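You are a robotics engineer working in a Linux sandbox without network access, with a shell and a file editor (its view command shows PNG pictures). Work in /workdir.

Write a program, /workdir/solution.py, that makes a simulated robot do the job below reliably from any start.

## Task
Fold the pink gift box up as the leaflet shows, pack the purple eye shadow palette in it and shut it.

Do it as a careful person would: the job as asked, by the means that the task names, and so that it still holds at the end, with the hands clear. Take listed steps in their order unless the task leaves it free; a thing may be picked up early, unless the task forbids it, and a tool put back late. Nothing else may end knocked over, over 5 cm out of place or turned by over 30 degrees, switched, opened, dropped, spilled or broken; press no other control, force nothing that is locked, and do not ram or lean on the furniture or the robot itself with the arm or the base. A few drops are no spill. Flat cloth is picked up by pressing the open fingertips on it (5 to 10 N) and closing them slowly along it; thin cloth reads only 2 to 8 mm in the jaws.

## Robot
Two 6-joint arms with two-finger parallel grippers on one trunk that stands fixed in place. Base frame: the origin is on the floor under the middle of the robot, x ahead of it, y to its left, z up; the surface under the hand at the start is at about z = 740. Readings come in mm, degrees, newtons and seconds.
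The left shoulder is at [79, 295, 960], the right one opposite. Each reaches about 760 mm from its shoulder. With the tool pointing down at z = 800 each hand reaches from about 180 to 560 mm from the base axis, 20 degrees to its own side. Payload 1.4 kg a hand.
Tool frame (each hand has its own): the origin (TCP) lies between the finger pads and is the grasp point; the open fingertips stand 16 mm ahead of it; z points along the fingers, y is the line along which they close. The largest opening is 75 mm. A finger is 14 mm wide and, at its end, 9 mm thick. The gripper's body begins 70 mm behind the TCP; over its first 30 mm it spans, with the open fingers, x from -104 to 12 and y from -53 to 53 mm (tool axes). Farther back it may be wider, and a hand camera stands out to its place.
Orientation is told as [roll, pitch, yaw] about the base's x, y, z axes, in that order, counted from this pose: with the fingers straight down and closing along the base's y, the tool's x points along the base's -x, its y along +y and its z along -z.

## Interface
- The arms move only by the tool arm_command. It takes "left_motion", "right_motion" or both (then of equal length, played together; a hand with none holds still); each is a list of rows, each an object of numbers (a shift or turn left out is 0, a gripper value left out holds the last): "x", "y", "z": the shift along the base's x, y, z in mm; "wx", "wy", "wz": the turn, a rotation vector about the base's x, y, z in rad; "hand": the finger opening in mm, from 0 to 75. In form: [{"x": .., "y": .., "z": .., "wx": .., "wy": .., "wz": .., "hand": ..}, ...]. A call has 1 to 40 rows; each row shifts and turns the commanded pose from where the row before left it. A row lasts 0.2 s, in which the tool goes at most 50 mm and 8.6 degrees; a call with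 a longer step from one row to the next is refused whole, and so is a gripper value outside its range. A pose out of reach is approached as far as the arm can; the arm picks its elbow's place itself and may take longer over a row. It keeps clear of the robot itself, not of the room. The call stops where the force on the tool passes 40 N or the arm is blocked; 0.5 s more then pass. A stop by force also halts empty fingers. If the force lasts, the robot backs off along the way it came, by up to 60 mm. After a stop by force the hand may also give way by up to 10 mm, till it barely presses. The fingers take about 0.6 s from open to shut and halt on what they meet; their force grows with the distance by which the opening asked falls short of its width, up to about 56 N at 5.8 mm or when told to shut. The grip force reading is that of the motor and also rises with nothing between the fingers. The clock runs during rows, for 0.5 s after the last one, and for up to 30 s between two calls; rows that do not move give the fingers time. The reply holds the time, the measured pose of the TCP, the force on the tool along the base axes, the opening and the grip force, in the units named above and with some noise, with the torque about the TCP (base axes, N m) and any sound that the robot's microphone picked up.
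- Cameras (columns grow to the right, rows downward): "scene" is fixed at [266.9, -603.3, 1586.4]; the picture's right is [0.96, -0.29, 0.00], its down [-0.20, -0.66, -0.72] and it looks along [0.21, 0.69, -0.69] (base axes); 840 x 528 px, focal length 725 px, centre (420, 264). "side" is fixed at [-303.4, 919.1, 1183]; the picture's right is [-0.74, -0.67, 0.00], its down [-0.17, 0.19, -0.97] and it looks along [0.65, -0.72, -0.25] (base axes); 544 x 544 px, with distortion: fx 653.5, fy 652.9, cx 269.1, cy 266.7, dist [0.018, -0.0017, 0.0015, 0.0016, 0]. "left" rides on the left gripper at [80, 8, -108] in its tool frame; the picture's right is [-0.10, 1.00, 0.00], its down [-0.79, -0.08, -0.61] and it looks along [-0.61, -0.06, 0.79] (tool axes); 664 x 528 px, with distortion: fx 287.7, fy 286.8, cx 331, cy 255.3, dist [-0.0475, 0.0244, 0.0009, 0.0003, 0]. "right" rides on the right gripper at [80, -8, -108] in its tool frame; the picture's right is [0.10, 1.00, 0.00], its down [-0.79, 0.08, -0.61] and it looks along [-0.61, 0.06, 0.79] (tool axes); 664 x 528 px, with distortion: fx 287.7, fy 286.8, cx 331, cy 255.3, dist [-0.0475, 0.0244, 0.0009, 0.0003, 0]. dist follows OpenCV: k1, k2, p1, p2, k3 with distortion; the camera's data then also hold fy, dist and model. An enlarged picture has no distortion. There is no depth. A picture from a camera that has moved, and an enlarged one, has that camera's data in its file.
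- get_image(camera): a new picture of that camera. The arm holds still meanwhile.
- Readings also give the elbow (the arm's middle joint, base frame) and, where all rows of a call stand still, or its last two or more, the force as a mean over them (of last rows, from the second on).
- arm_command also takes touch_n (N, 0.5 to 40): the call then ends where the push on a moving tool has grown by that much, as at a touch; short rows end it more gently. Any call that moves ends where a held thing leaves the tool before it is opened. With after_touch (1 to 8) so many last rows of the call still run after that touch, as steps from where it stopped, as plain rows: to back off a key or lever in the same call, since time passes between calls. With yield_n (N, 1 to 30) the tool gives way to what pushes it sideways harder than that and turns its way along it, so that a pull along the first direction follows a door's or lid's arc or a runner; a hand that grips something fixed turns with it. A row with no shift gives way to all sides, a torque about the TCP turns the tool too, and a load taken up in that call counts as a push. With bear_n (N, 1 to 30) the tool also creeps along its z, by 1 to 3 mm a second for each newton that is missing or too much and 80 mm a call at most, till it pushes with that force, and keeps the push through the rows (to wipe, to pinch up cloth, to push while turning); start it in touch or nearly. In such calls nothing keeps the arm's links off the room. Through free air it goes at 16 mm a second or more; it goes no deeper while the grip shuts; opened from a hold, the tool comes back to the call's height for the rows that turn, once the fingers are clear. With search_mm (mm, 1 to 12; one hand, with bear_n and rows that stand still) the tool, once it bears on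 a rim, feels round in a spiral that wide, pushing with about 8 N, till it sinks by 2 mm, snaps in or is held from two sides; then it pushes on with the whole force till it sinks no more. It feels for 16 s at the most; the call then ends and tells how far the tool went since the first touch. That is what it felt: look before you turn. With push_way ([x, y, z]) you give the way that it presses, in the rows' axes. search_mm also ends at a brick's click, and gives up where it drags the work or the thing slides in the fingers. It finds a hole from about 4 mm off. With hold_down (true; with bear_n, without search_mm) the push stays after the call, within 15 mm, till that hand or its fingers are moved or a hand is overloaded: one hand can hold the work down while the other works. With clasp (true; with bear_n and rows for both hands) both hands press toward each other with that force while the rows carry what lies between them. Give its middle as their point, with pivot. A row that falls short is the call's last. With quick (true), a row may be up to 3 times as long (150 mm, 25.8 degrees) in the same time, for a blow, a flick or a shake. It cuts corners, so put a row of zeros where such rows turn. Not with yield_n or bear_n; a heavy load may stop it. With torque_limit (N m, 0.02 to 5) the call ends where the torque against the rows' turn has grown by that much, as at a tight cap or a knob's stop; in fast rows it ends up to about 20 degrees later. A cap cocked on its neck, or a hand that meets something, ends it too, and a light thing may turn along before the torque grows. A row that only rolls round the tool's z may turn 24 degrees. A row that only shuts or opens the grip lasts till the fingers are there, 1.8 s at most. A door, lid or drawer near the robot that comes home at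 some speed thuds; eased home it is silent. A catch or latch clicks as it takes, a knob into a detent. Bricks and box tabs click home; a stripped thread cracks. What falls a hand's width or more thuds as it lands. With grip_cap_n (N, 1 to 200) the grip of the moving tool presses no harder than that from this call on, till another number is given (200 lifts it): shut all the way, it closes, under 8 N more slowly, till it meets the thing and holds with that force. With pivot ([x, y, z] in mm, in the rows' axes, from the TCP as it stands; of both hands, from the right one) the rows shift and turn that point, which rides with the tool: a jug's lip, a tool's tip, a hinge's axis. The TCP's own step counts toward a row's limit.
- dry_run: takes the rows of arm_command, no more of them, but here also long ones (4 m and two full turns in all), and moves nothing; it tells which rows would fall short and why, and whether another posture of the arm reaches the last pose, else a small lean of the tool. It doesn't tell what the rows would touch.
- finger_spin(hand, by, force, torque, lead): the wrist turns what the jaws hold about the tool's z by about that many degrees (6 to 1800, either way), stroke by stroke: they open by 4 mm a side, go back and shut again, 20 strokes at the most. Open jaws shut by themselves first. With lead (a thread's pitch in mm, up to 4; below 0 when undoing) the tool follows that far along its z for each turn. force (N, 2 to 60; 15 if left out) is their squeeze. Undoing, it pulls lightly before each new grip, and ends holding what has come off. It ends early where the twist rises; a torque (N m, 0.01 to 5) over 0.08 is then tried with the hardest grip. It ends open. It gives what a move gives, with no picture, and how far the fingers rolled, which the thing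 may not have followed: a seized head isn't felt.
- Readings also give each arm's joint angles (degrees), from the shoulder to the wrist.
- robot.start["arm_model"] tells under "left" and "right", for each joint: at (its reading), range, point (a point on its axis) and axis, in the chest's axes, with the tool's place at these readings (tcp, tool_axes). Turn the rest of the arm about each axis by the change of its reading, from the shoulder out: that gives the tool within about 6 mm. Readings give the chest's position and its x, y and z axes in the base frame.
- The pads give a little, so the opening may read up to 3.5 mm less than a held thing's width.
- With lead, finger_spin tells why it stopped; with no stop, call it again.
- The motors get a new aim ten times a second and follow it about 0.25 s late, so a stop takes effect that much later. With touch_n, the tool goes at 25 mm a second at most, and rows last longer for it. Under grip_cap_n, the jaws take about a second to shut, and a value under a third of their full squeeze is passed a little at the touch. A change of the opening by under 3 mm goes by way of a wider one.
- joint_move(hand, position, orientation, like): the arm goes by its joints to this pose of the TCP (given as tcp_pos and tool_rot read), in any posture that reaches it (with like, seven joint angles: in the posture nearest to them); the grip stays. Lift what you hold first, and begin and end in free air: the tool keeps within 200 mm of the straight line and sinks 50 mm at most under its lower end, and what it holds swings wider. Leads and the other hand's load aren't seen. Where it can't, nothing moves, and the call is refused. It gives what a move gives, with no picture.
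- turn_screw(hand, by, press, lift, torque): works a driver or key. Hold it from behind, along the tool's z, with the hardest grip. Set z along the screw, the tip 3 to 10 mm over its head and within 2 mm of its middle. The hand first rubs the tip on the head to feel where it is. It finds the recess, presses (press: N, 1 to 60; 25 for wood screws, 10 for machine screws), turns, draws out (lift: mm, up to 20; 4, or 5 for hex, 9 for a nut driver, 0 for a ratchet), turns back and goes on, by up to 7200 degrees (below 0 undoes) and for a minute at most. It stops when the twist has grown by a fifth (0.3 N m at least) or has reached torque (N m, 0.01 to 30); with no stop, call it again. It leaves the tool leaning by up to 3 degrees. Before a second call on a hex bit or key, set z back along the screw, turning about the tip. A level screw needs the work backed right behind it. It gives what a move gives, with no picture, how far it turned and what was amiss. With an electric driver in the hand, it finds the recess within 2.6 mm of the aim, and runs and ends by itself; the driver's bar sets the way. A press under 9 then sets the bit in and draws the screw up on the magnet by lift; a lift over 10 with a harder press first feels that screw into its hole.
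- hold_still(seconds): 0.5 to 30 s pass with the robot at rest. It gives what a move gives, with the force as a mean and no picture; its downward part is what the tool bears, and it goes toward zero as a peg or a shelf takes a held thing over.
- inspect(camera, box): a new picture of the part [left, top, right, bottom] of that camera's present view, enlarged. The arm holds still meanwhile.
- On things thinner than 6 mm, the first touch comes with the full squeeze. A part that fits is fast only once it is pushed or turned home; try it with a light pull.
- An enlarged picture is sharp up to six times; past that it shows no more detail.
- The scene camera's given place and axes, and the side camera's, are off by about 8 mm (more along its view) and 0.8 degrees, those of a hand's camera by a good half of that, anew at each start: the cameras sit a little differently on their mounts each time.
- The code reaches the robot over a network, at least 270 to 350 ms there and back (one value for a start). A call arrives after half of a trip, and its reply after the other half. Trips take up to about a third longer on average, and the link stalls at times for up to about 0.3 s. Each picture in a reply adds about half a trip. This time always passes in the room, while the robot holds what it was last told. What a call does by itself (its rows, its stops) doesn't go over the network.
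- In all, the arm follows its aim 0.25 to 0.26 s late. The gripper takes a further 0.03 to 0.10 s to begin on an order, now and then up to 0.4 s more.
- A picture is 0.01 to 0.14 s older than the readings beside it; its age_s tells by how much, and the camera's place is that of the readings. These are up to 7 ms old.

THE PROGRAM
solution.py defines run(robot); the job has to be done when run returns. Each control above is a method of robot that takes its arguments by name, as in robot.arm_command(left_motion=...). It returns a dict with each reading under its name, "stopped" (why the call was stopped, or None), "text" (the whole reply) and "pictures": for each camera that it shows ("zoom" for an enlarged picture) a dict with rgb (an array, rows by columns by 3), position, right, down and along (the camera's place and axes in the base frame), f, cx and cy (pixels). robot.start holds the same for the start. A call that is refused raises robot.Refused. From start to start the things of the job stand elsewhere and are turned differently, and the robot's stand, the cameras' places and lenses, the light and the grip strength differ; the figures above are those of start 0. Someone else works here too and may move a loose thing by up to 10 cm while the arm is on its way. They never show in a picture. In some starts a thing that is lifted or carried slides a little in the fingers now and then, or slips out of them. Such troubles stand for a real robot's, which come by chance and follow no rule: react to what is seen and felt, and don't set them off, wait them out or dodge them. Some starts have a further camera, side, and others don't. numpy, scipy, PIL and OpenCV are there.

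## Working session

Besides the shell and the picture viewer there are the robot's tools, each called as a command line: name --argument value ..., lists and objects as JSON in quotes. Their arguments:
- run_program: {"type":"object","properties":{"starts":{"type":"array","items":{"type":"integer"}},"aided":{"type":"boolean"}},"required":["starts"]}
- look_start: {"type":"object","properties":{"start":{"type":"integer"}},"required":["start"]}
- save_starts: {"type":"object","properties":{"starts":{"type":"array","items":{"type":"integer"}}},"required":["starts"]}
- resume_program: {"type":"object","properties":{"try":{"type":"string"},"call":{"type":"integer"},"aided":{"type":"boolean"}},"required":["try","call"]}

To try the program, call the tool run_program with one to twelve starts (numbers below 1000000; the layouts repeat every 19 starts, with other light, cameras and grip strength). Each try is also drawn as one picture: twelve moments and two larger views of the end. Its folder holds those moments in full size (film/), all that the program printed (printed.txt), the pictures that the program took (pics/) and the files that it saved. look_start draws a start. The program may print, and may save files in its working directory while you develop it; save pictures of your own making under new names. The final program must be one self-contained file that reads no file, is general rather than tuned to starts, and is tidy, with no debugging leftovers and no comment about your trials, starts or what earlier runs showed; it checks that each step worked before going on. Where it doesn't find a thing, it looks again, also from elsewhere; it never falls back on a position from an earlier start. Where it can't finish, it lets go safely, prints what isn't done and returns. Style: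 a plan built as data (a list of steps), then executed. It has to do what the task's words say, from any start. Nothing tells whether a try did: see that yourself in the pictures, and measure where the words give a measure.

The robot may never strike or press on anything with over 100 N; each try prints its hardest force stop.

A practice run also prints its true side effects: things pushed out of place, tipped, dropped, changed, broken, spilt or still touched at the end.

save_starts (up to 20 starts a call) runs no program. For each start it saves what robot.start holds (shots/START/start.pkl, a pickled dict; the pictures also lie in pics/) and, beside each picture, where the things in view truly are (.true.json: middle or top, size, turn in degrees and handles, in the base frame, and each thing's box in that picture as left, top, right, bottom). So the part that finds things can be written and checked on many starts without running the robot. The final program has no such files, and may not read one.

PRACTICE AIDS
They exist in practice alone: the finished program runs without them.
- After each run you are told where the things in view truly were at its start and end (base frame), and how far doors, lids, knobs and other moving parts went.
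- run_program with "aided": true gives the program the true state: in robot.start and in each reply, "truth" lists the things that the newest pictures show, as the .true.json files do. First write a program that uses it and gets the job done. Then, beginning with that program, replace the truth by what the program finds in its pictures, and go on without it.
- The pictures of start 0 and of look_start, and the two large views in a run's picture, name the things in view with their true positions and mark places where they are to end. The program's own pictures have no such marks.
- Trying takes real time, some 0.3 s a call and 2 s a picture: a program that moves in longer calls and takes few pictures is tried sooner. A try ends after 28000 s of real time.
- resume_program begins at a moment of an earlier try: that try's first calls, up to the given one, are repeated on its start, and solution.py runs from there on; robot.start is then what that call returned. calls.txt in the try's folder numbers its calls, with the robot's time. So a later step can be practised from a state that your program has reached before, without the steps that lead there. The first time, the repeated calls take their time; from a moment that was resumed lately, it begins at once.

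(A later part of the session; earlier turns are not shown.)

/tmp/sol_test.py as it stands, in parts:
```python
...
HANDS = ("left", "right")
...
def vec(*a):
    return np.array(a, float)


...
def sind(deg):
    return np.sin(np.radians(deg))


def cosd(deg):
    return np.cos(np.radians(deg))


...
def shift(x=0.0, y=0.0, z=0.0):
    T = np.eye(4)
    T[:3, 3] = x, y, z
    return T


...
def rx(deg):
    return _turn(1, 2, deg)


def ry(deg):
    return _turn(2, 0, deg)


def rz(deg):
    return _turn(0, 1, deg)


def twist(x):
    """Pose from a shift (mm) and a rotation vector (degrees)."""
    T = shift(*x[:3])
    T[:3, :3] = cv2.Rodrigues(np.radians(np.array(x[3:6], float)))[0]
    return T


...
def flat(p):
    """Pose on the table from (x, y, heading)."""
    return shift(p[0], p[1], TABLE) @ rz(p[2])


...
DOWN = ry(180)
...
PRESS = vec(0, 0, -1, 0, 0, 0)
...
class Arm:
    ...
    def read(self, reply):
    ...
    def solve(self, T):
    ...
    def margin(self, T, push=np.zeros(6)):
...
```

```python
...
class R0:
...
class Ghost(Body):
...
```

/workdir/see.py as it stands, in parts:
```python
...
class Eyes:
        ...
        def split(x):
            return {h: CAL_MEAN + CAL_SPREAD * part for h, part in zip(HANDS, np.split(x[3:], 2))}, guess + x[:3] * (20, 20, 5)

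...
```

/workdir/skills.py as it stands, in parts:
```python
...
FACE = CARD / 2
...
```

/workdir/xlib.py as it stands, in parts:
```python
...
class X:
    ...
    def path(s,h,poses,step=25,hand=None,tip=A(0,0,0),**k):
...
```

```bash
cd /workdir && sed -n 1,75p vis.py && cat ghost.py labjob.py stub.py /tmp/l1.py
```

```text
from core import *

CARD = 3.0
MIDDLE = vec(0, 45, 0)
LIGHT = vec(-0.15, 0.18, 0.6)


def _panels():
    """Each panel of the blank: its parent, a point and the direction of its crease, and its outline."""
    def whole(*half):
        return list(half) + [(-x, y) for x, y in half[::-1]]
    panels = {
        "base": (None, (0, 0), (1, 0), whole((76.5, -56.6), (76.5, 56.6))),
        "front": ("base", (0, -56.6), (-1, 0), whole((77.8, -99.7), (77.8, -60.5), (76.5, -56.6))),
        "top": ("front", (0, -99.7), (-1, 0), whole((74, -106.3), (74, -99.7))),
        "inner": ("top", (0, -106.3), (-1, 0), whole((70.7, -146.9), (74, -106.3))),
        "back": ("base", (0, 56.6), (1, 0), whole((76.5, 56.6), (76.5, 99.4))),
        "lid": ("back", (0, 99.4), (1, 0), whole((72.3, 99.4), (72.3, 202.5))),
        "flap": ("lid", (0, 202.5), (1, 0), whole((67, 202.5), (55.2, 236.7)))}
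    for k, n in ((1, "R"), (-1, "L")):
        def mirror(*outline):
            return [(k * x, y) for x, y in outline][::k]
        panels["side" + n] = "base", (k * 76.5, 0), (0, -k), mirror((76.5, -53.2), (119.5, -53.2), (119.5, 53.2), (76.5, 53.2))
        panels["fear" + n] = "side" + n, (0, -53.2), (-1, 0), mirror((79.7, -108.8), (107.7, -108.8), (118, -89), (118, -53.2), (79.7, -53.2))
        panels["bear" + n] = "side" + n, (0, 53.2), (1, 0), mirror((79.7, 53.2), (118, 53.2), (118, 83), (107.3, 103.2), (79.7, 103.2))
        panels["wing" + n] = "lid", (k * 72, 0), (0, -k), mirror((72, 105.5), (78, 106.5), (86.3, 112.3), (97, 125), (107, 143.7), (107, 181.8), (72, 195))
        panels["tab" + n] = "inner", (0, 0), (1, 0), mirror((26, -149.9), (58, -149.9), (59.5, -146.9), (24.5, -146.9))
    return panels


PANELS = _panels()
NAMES = list(PANELS)
HINGES = [n for n in NAMES[1:] if not n.startswith("tab")]
OUTLINES = [np.array(PANELS[n][3], float) for n in NAMES]
SLOTS = [np.array([(k * 24, -52), (k * 60.3, -52), (k * 60.3, -47.8), (k * 24, -47.8)]) for k in (1, -1)]
CORNERS = np.array([[(*outline[min(i, len(outline) - 1)], 0, 1) for i in range(7)] for outline in OUTLINES])
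CENTRES = np.array([(*outline.mean(0), CARD / 2, 1) for outline in OUTLINES])


def frames(angles):
    """Pose of each panel in the box's frame."""
    F = {None: np.eye(4)}
    for name, (parent, point, axis, _) in PANELS.items():
        F[name], angle = F[parent], angles.get(name, 0)
        if angle:
            T = rx(angle * axis[0]) if axis[0] else ry(angle * axis[1])
            pivot = vec(*point, CARD / 2)
            T[:3, 3] = pivot - T[:3, :3] @ pivot
            F[name] = F[parent] @ T
    return np.array([F[n] for n in NAMES])


def faces(F):
    """Shifts the panels' poses, given in a camera's frame, to the faces of the card that the camera sees."""
    inside = (F[:, :3, 2] * F[:, :3, 3]).sum(1) < -CARD / 2
    return np.where(inside[:, None, None], F @ shift(z=CARD), F)


def _bounds(outline):
    along = np.roll(outline, -1, 0) - outline
    out = np.c_[along[:, 1], -along[:, 0]] / np.linalg.norm(along, axis=1)[:, None]
    return out, (out * outline).sum(1) + 0.01


def _rim(step=4):
    """Points along all edges of the panels: panel, place and direction."""
    rows = []
    for i, outline in list(enumerate(OUTLINES)) + [(0, slot) for slot in SLOTS]:
        for a, b in zip(outline, np.roll(outline, -1, 0)):
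            length = np.linalg.norm(b - a)
            n = max(1, round(length / step))
            rows += [(i, *(a + u * (b - a)), 0, 1, *(b - a) / length, 0, 0) for u in (np.arange(n) + 0.5) / n]
    rows = np.array(rows)
    return rows[:, 0].astype(int), rows[:, 1:5], rows[:, 5:]

"""kinematic rehearsal of the skills (development only)"""
from dev import *
ST=pickle.load(open('/workdir/shots/10/start.pkl','rb'))
class R0:
    start=ST; Refused=Trouble; calls=0
    class T0(dict):
        def __missing__(s,k): return {'now':0}
    T=T0()
    def box(s): return vec(0,0,0)
    def dry_run(s,**k): return dict(text='')
class Ghost(Body):
    def move(s,cap=None,**ways):
        for h,w in ways.items():
            arm=s.arms[h]; _,st=s._rows(arm,s._track(arm,w))
            for T,_,_,want,_ in st:
                m=np.minimum(want-Q_LOW,Q_HIGH-want); k=m.argmin()
                if m[k]<s.least[0]: s.least=(m[k],h[0]+str(k+1))
            arm.goal,arm.push,arm.opening,arm.aim_q,arm.drag=st[-1]; arm.q=arm.plan(arm.goal,arm.push)[0]; arm.width=s.w
        return True
    def wait(s,t): pass
    def settle(s,*a,**k): pass
class G(Job):
    def travel(s,hand,T,opening=None):
        s.route(hand,T,opening); arm=s.arms[hand]; arm.goal=T; arm.push=np.zeros(6); arm.aim_q=arm.q=arm.plan(T,arm.push)[0]
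        if arm.q is None: raise Trouble('x')
def rehearse(act,box,ang,w=56,pal=None,cal=None):
    b=Ghost(R0()); b.least=(99,''); b.w=w; e=Eyes(b); e.box=vec(*box); e.angles=ang; e.palette=pal; j=G(b,e)
    for h in HANDS:
        if cal: b.arms[h].cal=cal[h]
        b.arms[h].goal=REST[h]
    try: act(j)
    except Trouble as x: return -9,str(x)[:9]
    return b.least
def table(name,act,p,ang,xs=(-20,0,20),ys=(-25,0,25),yaws=(-10,0,10),**k):
    print(name,p,'rows y',ys,'groups yaw',yaws,'cols x',xs)
    for dy in ys: print('  ',' | '.join(' '.join('%3.0f%-2s'%(lambda r:(r[0],r[1] if r[0]>-9 else '--'))(rehearse(act,p+vec(dx,dy,dw),ang,**k)) for dx in xs) for dw in yaws))
import sys; sys.path.insert(0,'/workdir')
import dev; from dev import *; from lab import Lab
dev.ECHO=True
class T2(Truth):
    def base(s): return flat(s.box)
    def look(s,*moved): s.tell(); say('   LOOK t=%d'%s.robot.clock,s.robot.box().round(),' '.join('%s=%.0f'%(n,s.angle(n)) for n in moved))
    def find_blank(s,*a): s.tell(); return True
def lab(box,ang={},pal=(440,-57,33),err=0,seed=0,**k):
    sim=Lab(box,ang,**k); sim.place('pal',pal,749); sim.start=sim.reply(); robot=Spy(sim); body=Body(robot); rs=np.random.RandomState(seed)
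    for a in body.arms.values():
        a.cal=np.zeros(25); a.cal[12:15]=rs.randn(3)*err; a.resync(); a.lost=False; a.opening=75
    job=Dev(body,T2(body)); job.eyes.tell(); return sim,job
import sys; sys.path.insert(0,'/workdir')
from dev import *
@session
def run(job):
    execute(job,PLAN)
import sys; sys.path.insert(0,'/workdir')
import dev; from dev import *; from lab import Lab
dev.ECHO=True
class T2(Truth):
    def base(s): return flat(s.box)
    def look(s,*moved): s.tell(); say('   LOOK t=%d'%s.robot.clock,s.robot.box().round(),' '.join('%s=%.0f'%(n,s.angle(n)) for n in moved))
    def find_blank(s,*a): s.tell(); return True
def lab(box,ang={},pal=(440,-57,33),err=0,seed=0):
    sim=Lab(box,ang); sim.place('pal',pal,749); sim.start=sim.reply(); robot=Spy(sim); body=Body(robot); rs=np.random.RandomState(seed)
    for a in body.arms.values():
        a.cal=np.zeros(25); a.cal[12:15]=rs.randn(3)*err; a.resync(); a.lost=False; a.opening=75
    job=Dev(body,T2(body)); job.eyes.tell(); return sim,job
if __name__=='__main__':
    sim,job=lab((454,136,-83)); print([job.arms[h].margin(REST[h]) for h in HANDS],[(REST[h]@job.arms[h].mount)[:3,2:] .T for h in HANDS])
    execute(job,PLAN[:2]); job.surveyed=True; print(execute(job,PLAN[3:]))
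```

```bash
cd /workdir && cat lab.py dev.py
```

```text
"""my own small physics stand-in for the robot (development only)"""
import numpy as np, mujoco, cv2
from scipy.spatial.transform import Rotation as Rot
from core import *
import vis
LONG={'sideL':'left side','sideR':'right side','fearL':'left front ear','fearR':'right front ear','bearL':'left back ear','bearR':'right back ear','front':'front wall','top':'wall top','inner':'inner wall','back':'back wall','lid':'lid','flap':'lid flap','wingL':'left lid wing','wingR':'right lid wing'}
CREASE={'side':106,'fear':38,'bear':38,'front':153,'top':178,'inner':148,'back':153,'lid':145,'flap':134,'wing':90}
S=lambda *a:' '.join('%.6f'%(x/1000) for x in np.ravel(a))
def build(mu,mut,mup):
    assets=[]
    def mesh(n,pts): assets.append('<mesh name="%s" vertex="%s"/>'%(n,S(pts))); return n
    def panel(n,org):
        par,pt,ax,poly=vis.PANELS[n]; p=np.array(poly,float)
        if n=='base': p=p*[.985,.98]
        if n[:4]=='side': p=p*[1,.99]
        o=vec(pt[0],pt[1],0)*(np.abs(np.array([ax[1],ax[0],0])))
        a=cv2.contourArea(p.astype(np.float32))
        pts=[(x-o[0],y-o[1],z) for x,y in p for z in(-1.5,1.5)]
        if n[1:4]=='ear': pts=[(x,y,z*.15 if abs(x)<80 else z) for x,y,z in pts]+[(x*1.12,y,z) for x,y,z in pts if abs(x)<80]
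        g='<geom name="%s" type="mesh" mesh="%s" mass="%f" class="card"/>'%(n,mesh(n,pts),a*0.55e-6)
        kids=''.join(panel(k,o) for k in vis.PANELS if vis.PANELS[k][0]==n and k[:3]!='tab')
        j='<freejoint name="box"/>' if par is None else '<joint name="%s" axis="%d %d 0" range="-60 180" stiffness="1" frictionloss="%f" damping="%f" armature="2e-5"/>'%(n,*ax,1e-4*min(153,CREASE[n.rstrip('LR')]),3e-5*CREASE[n.rstrip('LR')])
        return '<body name="%s" pos="%s">%s%s%s</body>'%(n,S(o-org),j,g,kids)
    def arm(h):
        s=-1 if h=='left' else 1; fl=np.radians([.2,.6,.55,.6,.3,.25])*[80,80,80,10,10,10]*.6
        J=lambda i,ax,ref=0:'<joint name="%s%d" axis="%s" ref="%f" frictionloss="%f" damping="%f" armature="%f" solimpfriction=".999 .9999 .001" solreffriction=".004 1"/>'%(h,i,ax,ref,fl[i],[5,5,5,1.,1.,.6][i],[.03,.03,.03,.002,.002,.002][i])
        I=lambda m,z:'<inertial pos="0 0 %f" mass="%f" diaginertia=".002 .002 .001"/>'%(z,m)
        def finger(k,n):
            gs=''.join(f'<geom name="{h}{n}{i}" type="box" size="{S((x1-x0)/2,t/2,(z1-z0)/2)}" pos="{S((x0+x1)/2,k*t/2,-(z0+z1)/2)}" class="hand"/>' for i,(z0,z1,x0,x1,t) in enumerate(((0,9.3,-7,7,8),(9.3,28,-31,7,8.5),(28,47,-50,8,13),(47,66,-72,10,15),(66,86,-104,12,15.5))))
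            return f'<body name="{h}{n}" gravcomp="1"><joint name="{h}{n}" type="slide" axis="0 {k} 0" range="-.003 .0378" damping="150" armature=".2"/><inertial pos="0 0 -.04" mass=".07" diaginertia="1e-4 1e-4 1e-4"/>{gs}</body>'
        hand=f'''<body name="{h}hand" pos="{S(44,0,182.3)}" gravcomp="1">{I(.4,-.11)}<geom name="{h}body" type="box" size="{S(58,50,15)}" pos="{S(-46,0,-101)}" class="hand"/><geom name="{h}motor" type="cylinder" size="{S(34,45)}" pos="{S(-44,0,-160)}" class="hand"/><geom name="{h}cam" type="box" size="{S(22,22,20)}" pos="{S(88,-8*s,-138)}" class="hand"/>{finger(1,'A')}{finger(-1,'B')}</body>'''
        b=lambda pos,j,i,inner,g='':'<body pos="%s" gravcomp="1">%s%s%s%s</body>'%(S(*pos),j,i,g,inner)
        cap=lambda L,r,n:f'<geom name="{h}{n}" type="capsule" fromto="0 0 0 0 0 {L/1000}" size="{r/1000}" class="hand"/>'
        return b((60,-300*s,960),J(0,'0 0 1'),I(.3,0),b((20,0,0),J(1,'0 1 0'),I(1.2,.13),b((0,0,264),J(2,'0 1 0',13.76),I(1,.12),b((0,0,252.2),J(3,'0 1 0',-13.76),I(.45,.04),b((0,0,74),J(4,'1 0 0'),I(.4,0),b((0,0,0),J(5,'0 0 1'),I(.1,.02),hand)),cap(74,35,'wrist')),cap(252,32,'fore'))))
    box=panel('base',vec(0,0,0)); arms=arm('left').replace('class="hand"','class="handL"')+arm('right').replace('class="hand"','class="handR"')
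    act=''.join(f'<position joint="{h}{i}" kp="{k}"/>' for h in HANDS for i,k in enumerate([80,80,80,10,10,10]))+''.join(f'<position joint="{h}A" kp="{2*2*9700}" forcerange="-112 112"/>' for h in HANDS)
    eq=''.join(f'<joint joint1="{h}A" joint2="{h}B" solref=".003 1" solimp=".99 .999 .001"/>' for h in HANDS)
    eq+=''.join(f'<joint name="latch{n}" joint1="{n}" polycoef="1.5708 0 0 0 0" active="false" solref=".01 1" solimp=".99 .999 .001"/>' for n in('front','top','inner'))
    return f'''<mujoco><option timestep=".001" cone="elliptic" impratio="10" integrator="implicitfast"/><default><geom solref=".003 1" solimp=".98 .999 .0005"/>
<default class="card"><geom friction="{mup}" contype="1" conaffinity="7"/></default><default class="handL"><geom friction="{mu}" contype="2" conaffinity="5" mass="0"/></default><default class="handR"><geom friction="{mu}" contype="4" conaffinity="3" mass="0"/></default></default>
<asset>{''.join(assets)}</asset><worldbody><geom name="table" type="plane" size="2 2 .1" pos="0 0 .74" priority="1" friction="{mut}" conaffinity="7"/>{box}<body name="pal" pos="0.4 -0.6 .749"><freejoint name="pal"/><geom name="pal" type="box" size=".048 .027 .009" mass=".08" class="card"/></body>{arms}</worldbody><equality>{eq}</equality><actuator>{act}</actuator></mujoco>'''
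class Lab:
    class Refused(Exception): pass
    def __init__(s,box,ang={},k=0.003,My=.002,mu=.7,mut=.45,mup=.65,q0=None):
        s.m=m=mujoco.MjModel.from_xml_string(build(mu,mut,mup)); s.d=d=mujoco.MjData(m); s.names=list(LONG)
        s.ix=np.array([m.joint(n).qposadr[0] for n in s.names]); s.rest=np.array([float(ang.get(n,0)) for n in s.names]); s.peak=np.where(s.rest>18,s.rest/.59,np.where(s.rest>1,s.rest+13,0)); s.jid=[m.joint(n).id for n in s.names]; s.My=np.array([My*CREASE[n.rstrip('LR')] for n in s.names])
        for n in s.names: m.jnt_stiffness[m.joint(n).id]=k*CREASE[n.rstrip('LR')]; d.joint(n).qpos=np.radians(ang.get(n,0))
        s.place('box',box,741.5)
        s.arm={}; s.cmd={}; s.asked={h:75. for h in HANDS}; s.set=dict(s.asked); s.cap={h:200 for h in HANDS}; s.log=[]; s.latched=False; s.frames=[]; s.worst={}
        for i,h in enumerate(HANDS):
            a=Arm.__new__(Arm); a.root=shift(60,300 if h=='left' else -300,960); s.arm[h]=a
            s.cmd[h]=shift(280,330 if h=='left' else -330,930)@DOWN@inv(TIP); q=np.radians(a.solve(s.cmd[h]@TIP))
            for j in range(6): d.joint(h+str(j)).qpos=q[j]
            d.ctrl[6*i:6*i+6]=q; d.joint(h+'A').qpos=d.joint(h+'B').qpos=d.ctrl[12+i]=.0375
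        s.run(.2); d.time=0; s.start=s.reply()
    def place(s,n,p,z): s.d.joint(n).qpos=np.r_[p[0]/1000,p[1]/1000,z/1000,np.cos(np.radians(p[2])/2),0,0,np.sin(np.radians(p[2])/2)]
    def width(s,h): return 1000*float(s.d.joint(h+'A').qpos[0]+s.d.joint(h+'B').qpos[0])
    def q(s,h): return np.degrees([s.d.joint(h+str(j)).qpos[0] for j in range(6)])
    def angles(s): return dict(zip(s.names,np.degrees(s.d.qpos[s.ix])))
    def run(s,t,aims=None):
        d=s.d; n=int(round(t/.01)); c0=d.ctrl[:12].copy()
        for k in range(n):
            if aims is not None: d.ctrl[:12]=c0+(aims-c0)*(k+1)/n
            for i,h in enumerate(HANDS):
                w=s.width(h); tgt=s.asked[h] if s.asked[h]>0 else -4.; v=1.25 if s.cap[h]>60 or tgt>s.set[h] else .22
                s.set[h]=max(s.set[h]+np.clip(tgt-s.set[h],-v,v),w-min(s.cap[h]*.65,56)/9.7); d.ctrl[12+i]=s.set[h]/2000
            a=np.degrees(d.qpos[s.ix]); s.peak=P=np.maximum(s.peak,a); over=np.maximum(P-14,0)
            fast=np.maximum(14,.42*P+8*np.minimum(1,over/25)); slow=np.maximum(13,.41*P)
            s.rest=np.maximum(s.rest,a-fast); s.rest+=np.clip(np.where(a-s.rest>9,P-slow-s.rest,0),0,None)*.01/3*(over>0); s.rest=np.minimum(s.rest,a+fast)
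            s.m.qpos_spring[s.ix]=np.radians(s.rest); s.m.jnt_stiffness[s.jid]=s.My*(.76+.24*np.exp(-over/12))/np.radians(fast)
            if not s.latched and a[6]>80 and abs(a[7]+a[8]-180)<6 and abs(a[7]-90)<12:
                s.latched=True; d.eq_active[2:5]=1; s.log.append('click')
            mujoco.mj_step(s.m,d,10)
    def contacts(s,least=.5):
        out={}; f=np.zeros(6)
        for i,c in enumerate(s.d.contact):
            mujoco.mj_contactForce(s.m,s.d,i,f); k=tuple(sorted((s.m.geom(c.geom1).name,s.m.geom(c.geom2).name))); out[k]=out.get(k,0)+f[0]
        return {'-'.join(k).replace('left','l').replace('right','r'):round(v,1) for k,v in out.items() if v>least and not('table' in k and ('base' in k or 'pal' in k))}
    def pose(s,n):
        b=s.d.body(n); T=shift(*(b.xpos*1000)); T[:3,:3]=b.xmat.reshape(3,3); return T
    def reply(s):
        r=dict(stopped=None,text='\n'.join(s.log),clock=round(s.d.time,1),pictures={},heard='click' if 'click' in s.log else None); s.log=[]
        for i,h in enumerate(HANDS):
            q=s.q(h); g=-1 if h=='left' else 1; T=s.arm[h].chain(q)[6]@inv(TIP)
            r[h+'_joint angles']=[g*q[0],q[1],0,q[2],q[3],g*q[4]+90,g*q[5]]; r[h+'_tcp_pos']=list(T[:3,3])
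            r[h+'_tool_rot']=list(Rot.from_matrix((T@inv(DOWN))[:3,:3]).as_euler('xyz',degrees=True)); r[h+'_grip_width']=max(0,s.width(h)); r[h+'_grasp_force']=max(0,-s.d.actuator_force[12+i]/2)
        yaw=lambda T:np.degrees(np.arctan2(T[1,0],T[0,0])); B=s.pose('base'); P=s.pose('pal')
        r['truth']=[dict(name='pink gift box',centre=B[:3,3],yaw=yaw(B),tilt=np.degrees(np.arccos(min(1,B[2,2])))),dict(name='purple eye shadow palette',centre=P[:3,3],yaw=yaw(P))]+[dict(name='pink gift box '+LONG[n],now=round(a,1)) for n,a in s.angles().items()]
        return r
    def arm_command(s,left_motion=None,right_motion=None,grip_cap_n=None,**k):
        mo={'left':left_motion,'right':right_motion}
        for h in HANDS:
            if mo[h] and grip_cap_n: s.cap[h]=grip_cap_n
        for j in range(len(left_motion or right_motion)):
            aims=s.d.ctrl[:12].copy()
            for i,h in enumerate(HANDS):
                if not mo[h]: continue
                row=mo[h][j]; v=vec(*(row.get(c,0) for c in('x','y','z','wx','wy','wz')))
                if np.linalg.norm(v[:3])>50 or np.linalg.norm(v[3:])>np.radians(8.6): raise s.Refused('row too long %s'%row)
                T=twist(np.r_[0,0,0,np.degrees(v[3:])])@s.cmd[h]; T[:3,3]=s.cmd[h][:3,3]+v[:3]; s.cmd[h]=T
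                aims[6*i:6*i+6]=np.radians(s.arm[h].solve(T@TIP)); s.asked[h]=row.get('hand',s.asked[h])
            s.run(.2,aims); s.watch()
        s.run(.4); s.watch(); return s.reply()
    def watch(s):
        for h in HANDS:
            lag=np.linalg.norm((s.arm[h].chain(s.q(h))[6]@inv(TIP))[:3,3]-s.cmd[h][:3,3])
            if lag>108 and not any('lag' in l for l in s.log): s.log.append('%s lag %.0f'%(h,lag))
        for k,v in s.contacts(.05).items():
            if any(w in k for w in('body','motor','cam','wrist','fore')) and k not in s.worst: s.worst[k]=v; s.log.append('HIT %s %s'%(k,v))
        s.frames.append((s.d.time,s.d.qpos.copy(),s.angles(),s.contacts()))
    def hold_still(s,seconds): s.run(min(seconds,4)); return s.reply()
    def dry_run(s,**k): return dict(text='')
    def get_image(s,camera): return s.reply()
    def trace(s,names,t0=0,t1=1e9,every=1):
        for t,_,a,c in [f for f in s.frames if t0<=f[0]<=t1][::every]: print('%5.1f'%t,' '.join('%s=%.0f'%(n,a[n]) for n in names),' '.join('%s:%s'%kv for kv in c.items()))
    def picture(s,times,view,half=(110,70),scale=2,cols=4,out='/tmp/m.png',low=12,skip=()):
        """view: frame whose x is right and z up; parallel rays along its +y"""
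        d=mujoco.MjData(s.m); ims=[]
        for t in times:
            f=min(s.frames,key=lambda f:abs(f[0]-t)); d.qpos[:]=f[1]; mujoco.mj_kinematics(s.m,d); polys=[]
            for g in range(s.m.ngeom):
                n=s.m.geom(g).name; ty=s.m.geom_type[g]; sz=s.m.geom_size[g]
                if ty==0 or any(k in n for k in skip): continue
                if ty==7: i=s.m.geom_dataid[g]; P=s.m.mesh_vert[s.m.mesh_vertadr[i]:][:s.m.mesh_vertnum[i]]
                elif ty==6: P=np.array([(x,y,z) for x in(-1,1) for y in(-1,1) for z in(-1,1)])*sz
                else: P=np.array([(sz[0]*np.cos(a),sz[0]*np.sin(a),z*sz[1]) for a in np.arange(8)*np.pi/4 for z in(-1,1)])
                P=apply(inv(view),(P@d.geom_xmat[g].reshape(3,3).T+d.geom_xpos[g])*1000); polys.append((n,P))
            im=np.full((2*half[1]*scale,2*half[0]*scale,3),255,np.uint8)
            px=lambda P:np.round(np.c_[P[:,0]+half[0],2*half[1]-low-P[:,2]]*scale).astype(np.int32)
            for n,P in sorted(polys,key=lambda p:-p[1][:,1].mean()):
                col=(200,0,0) if n[:4]=='left' else (0,130,0) if n[:5]=='right' else (0,0,230) if n[-1] not in 'LR' else (200,120,230)
                cv2.polylines(im,[cv2.convexHull(px(P))],True,col,1,cv2.LINE_AA)
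            cv2.putText(im,'%.1f'%f[0],(3,14),0,.45,(0,0,0),1); im[:,-1]=0; im[-1]=0; ims.append(im)
        while len(ims)%cols: ims.append(ims[0]*0+255)
        cv2.imwrite(out,np.vstack([np.hstack(ims[i:i+cols]) for i in range(0,len(ims),cols)]))
def lab(box,ang={},err=0,seed=0,**k):
    import dev
    sim=Lab(box,ang,**k); robot=dev.Spy(sim); body=Body(robot); rs=np.random.RandomState(seed)
    for a in body.arms.values():
        a.cal=np.zeros(24); a.cal[12:15]=rs.randn(3)*err; a.cal[3:6]=rs.randn(3)*err*.1; a.resync(); a.lost=False; a.opening=75
    return sim,robot,body
from job import *
import pickle,time
np.set_printoptions(suppress=True,precision=1,linewidth=170)
SHORT={'pink gift box':'box','purple eye shadow palette':'pal','left side':'sideL','right side':'sideR','left front ear':'fearL','right front ear':'fearR','left back ear':'bearL','right back ear':'bearR','front wall':'front','wall top':'top','inner wall':'inner','back wall':'back','lid':'lid','lid flap':'flap','left lid wing':'wingL','right lid wing':'wingR','folded lilac t-shirt':'shirt'}
class Spy:
    """wraps the robot and keeps the newest truth"""
    def __init__(s,robot): s._r=robot; s.start=robot.start; s.Refused=robot.Refused; s.T={}; s.clock=0; s.calls=0; s.states={}; s.log={}; s.job=None; s.looks=[]; s.pics=[]; s.note(robot.start)
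    def note(s,r):
        s.clock=r.get('clock',s.clock)
        for t in r.get('truth',[])[::-1]:
            n=SHORT.get(t['name']) or SHORT.get(t['name'].replace('pink gift box ',''))
            if n: s.T[n]=dict(t,at=s.clock)
    def __getattr__(s,n):
        def f(**k):
            r=getattr(s._r,n)(**k); s.note(r); s.calls+=1; s.log[s.calls]=(n,{a:b for a,b in r.items() if a not in('pictures','truth')},{m:t['now'] for m,t in s.T.items() if 'now' in t and t['at']==s.clock})
            extra=[l[:130] for l in r['text'].split('\n') if l and not l.startswith(('left_','right_','chest','clock')) and 'joints allow' not in l and 'stops so far' not in l and 'held thing' not in l] if n=='arm_command' else 0
            if extra: say('   NOTE',s.calls,extra)
            return r
        return f
    def snap(s):
        j=s.job; s.states[s.calls]=pickle.dumps(({h:j.arms[h].__dict__ for h in HANDS},{k:v for k,v in j.eyes.__dict__.items() if k not in('body','robot','arms','views')},s.T,{k:v for k,v in j.__dict__.items() if k not in('body','eyes','arms')},j.body.clicks))
    def box(s,n='box'): b=s.T[n]; return vec(*b['centre'][:2],b['yaw'])
    def ang(s,*ns): return ' '.join('%s=%s%s'%(n,s.T[n]['now'] if n in s.T else None,'' if n in s.T and s.T[n]['at']==s.clock else '?') for n in ns)
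LINES=[]
def say(*a): LINES.append(' '.join(map(str,a))); (ECHO and print(*a))
ECHO=False
def unflat(T): return vec(T[0,3],T[1,3],heading(T[:2,0]))
def pack(v): return (cv2.imencode('.jpg',v.rgb,[1,94,cv2.IMWRITE_JPEG_SAMPLING_FACTOR,cv2.IMWRITE_JPEG_SAMPLING_FACTOR_444])[1],v.f,v.c,v.pose)
class Watch(Eyes):
    """the real eyes, with a record of what they saw"""
    W=np.eye(4)
    def calibrate(s):
        r=super().calibrate()
        if 'box' in s.robot.T: s.W=flat(s.box)@inv(flat(s.robot.box()))
        return r
    def true(s,n='box'): return unflat(s.W@flat(s.robot.box(n))) if n in s.robot.T else np.full(3,np.nan)
    def record(s,kind,views,**k):
        r=s.robot; r.looks.append(dict(kind=kind,call=r.calls,views=[pack(v) for v in views],box=s.true(),palette=s.true('pal'),angles={n:r.T[n]['now'] for n in HINGES if n in r.T},before=(s.box,dict(s.angles)),moved=set(s.moved),**k))
    def view(s,camera):
        v=super().view(camera)
        if not s.__dict__.get('surveying'): s.record(camera,[v])
        return v
    def show(s,tag,views,fit):
        s.record('fit',views,fit=fit); r=s.robot; q,place,angles=fit; t={n:r.T[n]['now'] for n in HINGES if n in r.T}
        d=place-s.true(); d[2]=wrap(d[2])
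        bad=['%s %.0f/%.0f'%(n,angles[n],t.get(n,np.nan)) for n in HINGES if n in s.moved or abs(angles[n]-t.get(n,angles[n]))>6]
        say('   FIT',r.calls,'t=%d'%r.clock,'q %.2f'%q,place.round(),'err',d.round(1),', '.join(bad))
class Dev(Job):
    aborts=(); offset=0; drops=()
    def travel(s,hand,T,opening=None,height=None):
        if height and s.drops and s.eyes.angles['back']>10:
            d,s.drops=s.drops[0],s.drops[1:]; B=s.eyes.base()
            super().travel(hand,B@shift(d[0],d[1])@rz(d[2])@inv(B)@T,opening,height)
            s.go(hand,Way(s.arms[hand].goal,opening=66,time=.6),cap=200); s.go(hand,Way(shift(z=30)@s.arms[hand].goal)); s.go(hand,Way(s.arms[hand].goal,opening=0,time=.8))
            r=s.body.robot; say('DROP',d,'->',unflat(inv(flat(r.box()))@flat(r.box('pal'))).round(),r.T['pal']['centre'][2]); raise Trouble('drop')
        super().travel(hand,T,opening,height)
    def lid_pusher(s,hand,opening):
        push=super().lid_pusher(hand,opening); d=shift(*s.hinge('back')[:3,0]*s.offset*(opening>0))
        def f(*a,**k): w=push(*a,**k); w.T=d@w.T; return w
        return f
    def measure_arms(s):
        s.eyes.surveying=True
        try: super().measure_arms()
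        finally: s.eyes.surveying=False
    def look(s,palette=False):
        super().look(palette); e=s.eyes
        if not s.measured: say('   BLANK',e.box.round(),'err',(e.box-e.true()).round())
        if palette: say('   PAL',e.palette.round(),'true',e.true('pal').round(),s.body.robot.T.get('pal',{}).get('centre',[0]*3)[2])
    def show(s,tag,hand=None,H=None,*names):
        r=s.body.robot
        if tag=='LOOK': return r.snap()
        if tag=='left':
            seen=TableView(s.eyes.view('right'),s.eyes.angles['back']>30).find_palette(s.eyes.box); return say('   LEFT',r.calls,None if seen is None else seen.round(),'true',s.eyes.true('pal').round(),r.T['pal']['centre'][2])
        if isinstance(hand,str) and hand=='lid':
            B=s.eyes.W@flat(r.box()); H1=B@shift(0,56.6,FACE)@rz(90); tilt=lambda h:heading(-(H1[:3,:3].T@s.arms[h].pose()[:3,2])[::-2])
            say('  ',r.calls,tag,*['%s %s t%.0f F%s'%(h[0],(inv(H1)@s.arms[h].pose())[:3,3].round(),tilt(h),(H[:3,:3].T@s.arms[h].force()).round()) for h in HANDS],r.ang('back','lid','flap'),'slid',unflat(inv(H)@H1)[[0,2]].round(),'z',r.T['box']['centre'][2],'pal',unflat(inv(flat(r.box()))@flat(r.box('pal')))[:2].round())
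            if s.aborts and s.aborts[0]==tag: s.aborts=s.aborts[1:]; s.offset=0; raise Trouble('practice abort')
            return
        if not(isinstance(hand,str) and hand in HANDS): return say(r.calls,tag,hand,*([H,*names] if H is not None else []))
        a=s.arms[hand]; T=inv(H)@a.pose()
        say('  ',r.calls,tag,T[:3,3].round(),'tilt %.0f'%np.degrees(np.arcsin(T[0,2])),'F',(H[:3,:3].T@a.force()).round(),'w %.1f g %.0f'%(a.width,s.body.reply[hand+'_grasp_force']),r.ang(*names+(('top','front') if 'inner' in names else ())).replace('fear','f').replace('side','s'))
def session(f,eyes_class=None):
    def run(robot):
        robot=Spy(robot); body=Body(robot); eyes=(eyes_class or Watch)(body); robot.job=job=Dev(body,eyes)
        if robot.start['clock']>0:
            name,call=open('/workdir/resume.txt').read().split(); robot.calls=int(call)
            robot.states={k:v for k,v in pickle.load(open('/workdir/runs/%s/states.pkl'%name,'rb')).items() if k<=robot.calls}
            a,e,T,j,body.clicks=pickle.loads(robot.states[robot.calls]); eyes.__dict__.update(e); job.__dict__.update(j); robot.T={**T,**robot.T}
            robot.start=dict(robot.start,pictures=pickle.load(open('/workdir/runs/%s/lens.pkl'%name,'rb')))
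            for h in HANDS:
                arm=body.arms[h]; q=arm.q.copy(); arm.__dict__.update(a[h])
                if np.abs(q-arm.q).max()>.5: say('replay differs',h,q-arm.q); arm.read(robot.start); arm.resync()
        pickle.dump({h:{k:v for k,v in p.items() if k!='rgb'} for h,p in robot.start['pictures'].items()},open('lens.pkl','wb'))
        try: f(job)
        except Trouble as e: print('TROUBLE',e)
        except Exception:
            import traceback; print(traceback.format_exc()[-900:])
        finally:
            for n,x in(('states',robot.states),('log',robot.log),('looks',robot.looks)): pickle.dump(x,open(n+'.pkl','wb'))
            open('say.txt','w').write('\n'.join(LINES)+'\n')
    return run
```

```bash
cd /workdir && grep -n "LOOK\|step\|up 5\|up 4\|upright" runs/058_start171/say.txt | tail -32 | cut -c1-260
```

```text
21:113 step fold the first side up
25:123 step fold the first side up
30:134 step fold the first side up
35:155 step fold the right side up
39:165 step fold the right side up
43:175 step fold the right side up
47:185 step fold the right side up
52:206 step turn the left front ear in
56:220 step turn the right front ear in
62:246 step turn the left back ear in
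66:257 step turn the right back ear in
70:271 step lift the inner wall
74:281 step lift the inner wall
80:302 step raise the front wall
85:325 step crease the top of the front wall
89:338 step roll the front wall over the ears and click it home
102:363 step roll the front wall over the ears and click it home
106:373 step crease the left wing
111:385 step crease the left wing
115:395 step crease the left wing
118:405 step crease the right wing
122:415 step crease the right wing
127:426 step crease the right wing
130:436 step crease the flap
134:446 step crease the flap
138:456 step crease the flap
141:466 step raise the back wall
142:   471 up 55 [ 79.   2. 132.] tilt 17 F [-1. -0.  2.] w 1.8 g 56 back=48.3 lid=10.8 flap=48.1
144:478 step stand the back wall up
145:   482 upright [ -7.  -0. 109.] tilt -46 F [-1.  0. -1.] w 0.1 g 43 back=90.6 lid=8.4 flap=56.2
149:492 step pack the palette
156:511 step shut the lid
```

```bash
cd /workdir && export OMP_NUM_THREADS=1 && cat > /tmp/fe.py <<'E'
import sys; sys.path.insert(0,'/workdir')
from ghost import *
b=Ghost(R0()); A=b.arms
def wing(box,side,back,a,phi,roll=0,r=28,s=177):
    L=flat(box)@shift(0,56.6,FACE)@rx(back)
    W=L@shift(side*72,s-56.6,0)@ry(-side*a)   # x: outward*side, y up the slope, z normal
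    out=vec(side,0,0); up=vec(0,1,0)
    z=-(up*cosd(phi)+out*sind(phi)); x=-(out*cosd(phi)-up*sind(phi))*(1 if roll==0 else -1)
    G=np.eye(4); G[:3,:3]=np.array([x,np.cross(z,x),z]).T; G[:3,3]=out*r
    return W@G
def m(hand,box,side,back,phi,roll,a0=0,a1=158):
    arm=A[hand]; Ts=[wing(box,side,back,a,phi,roll) for a in np.linspace(a0,a1,9)]
    ms=[arm.margin(T) for T in Ts]+[arm.margin(Ts[0]@shift(z=-35))]
    if min(ms)<-50: return -99
    q=np.array([arm.solve(T)[5] for T in Ts])
    return -50 if np.abs(np.diff(q)).max()>90 else min(ms)
if __name__=='__main__':
  for side in (1,-1):
    for hand in HANDS:
        for back in (52,70,88):
            for phi in (0,20,35):
                res=[(m(hand,(x,y,w),side,back,phi,0),x,y,w) for x in (350,390) for y in (30,70,110,150) for w in range(-60,120,10)]
                res.sort(reverse=True); ok=[r for r in res if r[0]>8]
                print(side,hand,back,phi,'n',len(ok),'yaws',sorted({r[3] for r in ok}),['%.0f@%d,%d,%d'%r for r in res[:3]])
E
python /tmp/fe.py
```

```text
1 left 52 0 n 24 yaws [30, 40, 50, 60, 70] ['23@390,30,40', '20@390,70,40', '20@390,30,50']
1 left 52 20 n 25 yaws [20, 30, 40, 50, 60, 70] ['27@390,30,40', '26@390,30,30', '23@390,70,50']
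1 left 52 35 n 14 yaws [40, 50, 60, 70] ['21@390,30,40', '16@390,110,50', '16@390,70,50']
1 left 70 0 n 47 yaws [20, 30, 40, 50, 60, 70, 80, 90] ['48@390,30,50', '43@390,30,60', '42@350,30,50']
1 left 70 20 n 58 yaws [20, 30, 40, 50, 60, 70, 80, 90, 100] ['35@350,150,70', '34@350,110,70', '34@390,150,80']
1 left 70 35 n 28 yaws [50, 60, 70, 80, 90] ['21@350,150,80', '19@350,150,70', '19@350,110,70']
1 left 88 0 n 61 yaws [10, 20, 30, 40, 50, 60, 70, 80, 90, 100] ['30@350,110,70', '30@350,150,80', '30@350,70,70']
1 left 88 20 n 18 yaws [60, 70, 80, 90, 100, 110] ['16@350,150,100', '15@350,150,90', '14@350,150,110']
1 left 88 35 n 0 yaws [] ['0@350,150,110', '0@350,150,100', '-1@350,150,90']
1 right 52 0 n 0 yaws [] ['-19@390,30,90', '-20@390,70,90', '-28@390,110,100']
1 right 52 20 n 0 yaws [] ['-35@390,70,110', '-35@390,30,110', '-35@390,30,100']
1 right 52 35 n 0 yaws [] ['-99@390,150,110', '-99@390,150,100', '-99@390,150,90']
1 right 70 0 n 3 yaws [110] ['17@390,30,110', '13@390,70,110', '10@390,110,110']
1 right 70 20 n 0 yaws [] ['-23@350,30,110', '-99@390,150,110', '-99@390,150,100']
1 right 70 35 n 0 yaws [] ['-99@390,150,110', '-99@390,150,100', '-99@390,150,90']
1 right 88 0 n 0 yaws [] ['8@350,30,110', '-99@390,150,110', '-99@390,150,100']
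1 right 88 20 n 0 yaws [] ['-99@390,150,110', '-99@390,150,100', '-99@390,150,90']
1 right 88 35 n 0 yaws [] ['-99@390,150,110', '-99@390,150,100', '-99@390,150,90']
-1 left 52 0 n 0 yaws [] ['-15@390,150,100', '-15@390,30,20', '-19@390,150,90']
-1 left 52 20 n 0 yaws [] ['-5@390,150,100', '-5@390,110,100', '-9@390,150,110']
-1 left 52 35 n 0 yaws [] ['-17@390,150,100', '-31@350,150,100', '-32@390,150,90']
-1 left 70 0 n 17 yaws [20, 30, 60, 70, 80, 90] ['27@390,150,80', '21@390,150,70', '21@390,110,70']
-1 left 70 20 n 7 yaws [80, 90] ['18@390,150,80', '18@390,110,80', '16@390,150,90']
-1 left 70 35 n 0 yaws [] ['3@390,150,80', '-3@390,110,80', '-5@350,150,90']
-1 left 88 0 n 55 yaws [20, 30, 40, 50, 60, 70, 80, 90, 100] ['30@390,150,50', '30@390,110,40', '29@390,150,60']
-1 left 88 20 n 7 yaws [20, 30, 40, 50, 60, 70] ['11@390,150,30', '11@390,150,20', '11@350,150,60']
-1 left 88 35 n 0 yaws [] ['-9@350,150,60', '-10@390,150,40', '-11@350,150,70']
-1 right 52 0 n 1 yaws [110] ['10@390,30,110', '5@390,70,110', '-1@390,110,110']
-1 right 52 20 n 4 yaws [110] ['10@390,110,110', '10@390,70,110', '10@390,30,110']
-1 right 52 35 n 3 yaws [110] ['11@390,110,110', '11@390,70,110', '11@390,30,110']
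-1 right 70 0 n 3 yaws [110] ['17@390,30,110', '12@350,30,110', '10@390,70,110']
-1 right 70 20 n 7 yaws [100, 110] ['25@350,30,110', '22@390,30,110', '18@350,70,110']
-1 right 70 35 n 0 yaws [] ['4@350,30,110', '-1@350,30,100', '-3@390,30,110']
-1 right 88 0 n 4 yaws [110] ['19@390,30,110', '16@350,30,110', '14@390,70,110']
-1 right 88 20 n 0 yaws [] ['-5@350,30,100', '-5@350,30,90', '-7@350,30,110']
-1 right 88 35 n 0 yaws [] ['-99@390,150,110', '-99@390,150,100', '-99@390,150,90']
```

```bash
cd /workdir && export OMP_NUM_THREADS=1 && sed -n 246,272p skills.py && cat > /tmp/fe2.py <<'E'
import sys; sys.path.insert(0,'/tmp')
from fe import *
def tab(name,f,xs,ys,ws):
    print(name,'cols yaw',list(ws))
    for x in xs:
        for y in ys: print('  %d,%4d '%(x,y),' '.join('%4.0f'%max(-99,f((x,y,w))) for w in ws))
def hold(hand,box): 
    P=flat(box)@twist((0,0,4,26,0,0)); return max(A[hand].margin(P@rz(t)@DOWN,20*PRESS) for t in (0,180))
def flap(hand,box,e1=35):
    H=flat(box)@shift(0,56.6,FACE)@rz(90)
    def g(e,a,off=12): return H@ry(-e)@shift(146)@ry(90-a)@shift(z=off)
    return max(min(A[hand].margin(T@rz(r)@DOWN) for T in [g(52,0,55),g(52,63,55)]+[g(np.interp(a,(40,118),(52,e1)),a) for a in np.linspace(0,118,7)]) for r in (90,-90))
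tab('wingR left',lambda p:min(m('left',p,1,52,20,0),hold('right',p)),(370,400),(20,50,80,110),range(10,91,10))
tab('wingL right',lambda p:min(m('right',p,-1,52,20,0),hold('left',p)),(370,400),(20,50,80,110),range(90,171,10))
for e1 in (45,30):
  tab('flap right %d'%e1,lambda p:flap('right',p,e1),(370,400),(20,50,80),range(0,101,10))
  tab('flap left %d'%e1,lambda p:flap('left',p,e1),(370,400),(20,50,80),list(range(-60,1,10))+list(range(110,171,10)))
E
python /tmp/fe2.py
```

```text
        self.clinch(hand, H, G)

    def clinch(self, hand, H, G):
        """Squeezes the front wall and the inner wall together and eases off, so that the tabs drop into their slots."""
        arm = self.arms[hand]
        for opening in (20, 13, 9, 5.5, 9, 5.5, 9, 13):
            self.go(hand, Way(H @ shift(FACE - max(opening, 9.6) / 2, 0, 6) @ G, opening=opening, time=0.8))
            self.show("clinch", hand, H, "inner")
        self.go(hand, Way(arm.goal, opening=24, time=1))
        self.fly(hand, Way(shift(z=70) @ arm.goal))

    def squeeze_front(self, hand="right"):
        """The front stands and its inner wall hangs over the ears: closes the fingers on both."""
        self.eyes.moved |= {"front", "inner"}
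        H = self.hinge("front")
        G = self.best_roll(hand, [H @ shift(-20, 0, z) for z in (6, 80)])
        self.travel(hand, H @ shift(-11, 0, 65) @ G, 36)
        self.body.settle(hand)
        down = [Way(H @ shift(-12, 0, z) @ G, (0, 0, -force), moment=-H[:3, 1] * 100, opening=opening, time=0.8)
                for z, opening, force in ((22, 32, 7), (8, 30, 5))]
        self.must(200, **{hand: [Way(H @ shift(-11, 0, 30) @ G, opening=36)] + down})
        self.clinch(hand, H, G)

    def press_front(self, hand="right"):
        """Presses on top of the rolled front wall, which clicks its tabs home."""
        self.eyes.moved |= {"front", "inner"}
        H = self.hinge("front")
wingR left cols yaw [10, 20, 30, 40, 50, 60, 70, 80, 90]
  370,  20     1   18   24   20    9    2  -26  -21  -35
  370,  50    -3   13   20   20    9  -39  -29  -21  -35
  370,  80    -8    7   17   17  -54  -43  -32  -22  -99
  370, 110   -15   -1   15  -55  -57  -46  -35  -99  -99
  400,  20   -99   14   29   29    6  -34  -24  -14  -25
  400,  50   -99    9   25   12  -48  -37  -27  -17  -99
  400,  80   -99    4   17  -63  -51  -40  -29  -99  -99
  400, 110   -99   -2  -45  -58  -54  -43  -99  -99  -99
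wingL right cols yaw [90, 100, 110, 120, 130, 140, 150, 160, 170]
  370,  20   -35  -21   -1    2    9   20   30   25    5
  370,  50   -35  -21   -1    2    9   20   35   29    8
  370,  80   -35  -21   -1    2    9   20   36   32   11
  370, 110   -35  -21   -1    2    9   20   36   32   13
  400,  20   -25  -10  -19   16   27   35   35   19  -99
  400,  50   -25    4   16   22   30   38   39   23  -99
  400,  80   -25    3   17   22   30   39   40   26  -99
  400, 110   -25   -2   16   22   30   41   39   25  -99
flap right 45 cols yaw [0, 10, 20, 30, 40, 50, 60, 70, 80, 90, 100]
  370,  20   -99  -99  -99  -99  -99  -61  -58  -58  -58  -57  -40
  370,  50   -99  -99  -99  -99  -99  -99  -61  -58  -58  -58  -50
  370,  80   -99  -99  -99  -99  -99  -99  -99  -59  -57  -99  -99
  400,  20   -99  -99  -99  -99  -99  -61  -61  -62  -59  -50  -99
  400,  50   -99  -99  -99  -99  -99  -99  -59  -61  -60  -99  -99
  400,  80   -99  -99  -99  -99  -99  -99  -99  -99  -99  -99  -99
flap left 45 cols yaw [-60, -50, -40, -30, -20, -10, 0, 110, 120, 130, 140, 150, 160, 170]
  370,  20   -99  -99  -58  -62  -28  -40  -48  -36  -21  -60  -99  -99  -99  -99
  370,  50   -99  -99  -61  -59  -15  -26  -33  -28  -18  -19  -59  -99  -99  -99
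  370,  80   -99  -99  -59  -62   -5  -17  -25  -24  -17   -5  -61  -56  -99  -99
  400,  20   -99  -99  -99  -60  -61  -60  -59  -59  -60  -61  -99  -99  -99  -99
  400,  50   -99  -99  -99  -62  -20  -38  -58  -57  -34  -60  -60  -99  -99  -99
  400,  80   -99  -99  -99  -59  -15  -23  -32  -35  -28  -15  -61  -59  -99  -99
flap right 30 cols yaw [0, 10, 20, 30, 40, 50, 60, 70, 80, 90, 100]
  370,  20   -99  -99  -99  -99  -99  -60  -61  -11  -18  -20  -23
  370,  50   -99  -99  -99  -99  -99  -99  -60  -58  -58  -58  -41
  370,  80   -99  -99  -99  -99  -99  -99  -99  -59  -57  -58  -42
  400,  20   -99  -99  -99  -99  -99  -61  -61  -62  -59  -50  -32
  400,  50   -99  -99  -99  -99  -99  -99  -60  -61  -60  -51  -34
  400,  80   -99  -99  -99  -99  -99  -99  -99  -59  -61  -52  -35
flap left 30 cols yaw [-60, -50, -40, -30, -20, -10, 0, 110, 120, 130, 140, 150, 160, 170]
  370,  20   -99  -99  -61  -59    3   -2   -9  -11   -5  -60  -99  -99  -99  -99
  370,  50   -99  -99  -54  -60   -0    6   -2  -11    3  -19  -59  -99  -99  -99
  370,  80   -99  -99  -48  -61   -4   10    5  -11    4   -5  -60  -47  -99  -99
  400,  20   -99  -99  -99  -62   -7   -7  -15   -8   -4  -60  -99  -99  -99  -99
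  400,  50   -99  -99  -99  -62  -10    2   -7   -5    5  -61  -59  -99  -99  -99
  400,  80   -99  -99  -99  -61  -15    5    1   -2    6   -4  -61  -51  -99  -99
```

```bash
cd /workdir && export OMP_NUM_THREADS=1 && python - <<'E'
import re
s=open('/tmp/fe2.py').read().split("tab('wingR left'")[0]
open('/tmp/fe3.py','w').write(s+'''
if __name__=='__main__':
  for e1 in (20,10):
    tab('flap right %d'%e1,lambda p:flap('right',p,e1),(370,400),(20,50,80),range(40,101,10))
    tab('flap left %d'%e1,lambda p:flap('left',p,e1),(355,376,400),(30,50,70,90),list(range(-40,41,10))+list(range(110,151,10)))
''')
E
python /tmp/fe3.py
```

```text
flap right 20 cols yaw [40, 50, 60, 70, 80, 90, 100]
  370,  20   -99  -60  -61  -11  -18  -20  -20
  370,  50   -99  -99  -62  -58  -18  -20  -20
  370,  80   -99  -99  -99  -59  -57  -58  -42
  400,  20   -99  -61  -61  -14  -13  -13  -13
  400,  50   -99  -99  -62  -61  -60  -51  -34
  400,  80   -99  -99  -99  -59  -61  -52  -35
flap left 20 cols yaw [-40, -30, -20, -10, 0, 10, 20, 30, 40, 110, 120, 130, 140, 150]
  355,  30   -57  -14    5    7    4    2    1   -0   -0  -18   -8  -61  -51  -99
  355,  50   -54  -16    3   10    7    4    3    1    1  -18   -8  -18  -53  -99
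  355,  70   -51  -18    1   12    9    7    5    3    1  -18   -8   -9  -56  -44
  355,  90   -47  -21   -2   11   11    9    6    5   -1  -18   -8   -3  -25  -46
  376,  30   -55  -61    0    5    2   -0   -1   -2   -2   -6   -2  -62  -54  -99
  376,  50   -52  -60   -2    8    5    2    1   -0   -0   -6    4  -19  -56  -99
  376,  70   -49  -61   -4   10    7    5    3    1    1   -6    8   -8  -58  -99
  376,  90   -46  -58   -7    8   10    7    5    3    2   -6    9   -2  -61  -49
  400,  30   -99  -61   -8    1   -1   -3   -5   -5   -4    0   -0  -61  -56  -99
  400,  50   -99  -62  -10    4    2   -0   -2   -3   -2    2    5  -61  -59  -99
  400,  70   -99  -59  -13    7    5    2    0   -1   -0    4    7   -8  -61  -99
  400,  90   -99  -56  -17    4    7    4    2    1   -0    5    8   -1  -60  -52
flap right 10 cols yaw [40, 50, 60, 70, 80, 90, 100]
  370,  20   -99  -60  -61  -11  -18  -20  -20
  370,  50   -99  -99  -61  -58  -18  -20  -20
  370,  80   -99  -99  -99  -59  -57  -58  -42
  400,  20   -99  -61  -61  -14  -13  -13  -13
  400,  50   -99  -99  -61  -61  -60  -51  -34
  400,  80   -99  -99  -99  -59  -61  -52  -35
flap left 10 cols yaw [-40, -30, -20, -10, 0, 10, 20, 30, 40, 110, 120, 130, 140, 150]
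  355,  30   -57  -14    5    7    4    2    1   -0   -0  -18   -8  -61  -51  -99
  355,  50   -54  -16    3   10    7    4    3    1    1  -18   -8  -18  -53  -99
  355,  70   -51  -18    1   12    9    7    5    3    1  -18   -8   -9  -56  -44
  355,  90   -47  -21   -2   11   11    9    6    5   -1  -18   -8   -3  -25  -46
  376,  30   -55  -61    0    5    2   -0   -1   -2   -2   -6   -2  -60  -54  -99
  376,  50   -52  -60   -2    8    5    2    1   -0   -0   -6    4  -19  -56  -99
  376,  70   -49  -61   -4   10    7    5    3    1    1   -6    8   -8  -58  -99
  376,  90   -46  -58   -7    8   10    7    5    3    2   -6    9   -2  -61  -49
  400,  30   -99  -59   -8    1   -1   -3   -5   -5   -4    0   -0  -61  -56  -99
  400,  50   -99  -62  -10    4    2   -0   -2   -3   -2    2    5  -62  -59  -99
  400,  70   -99  -59  -13    7    5    2    0   -1   -0    4    7   -8  -61  -99
  400,  90   -99  -56  -17    4    7    4    2    1   -0    5    8   -1  -60  -52
```

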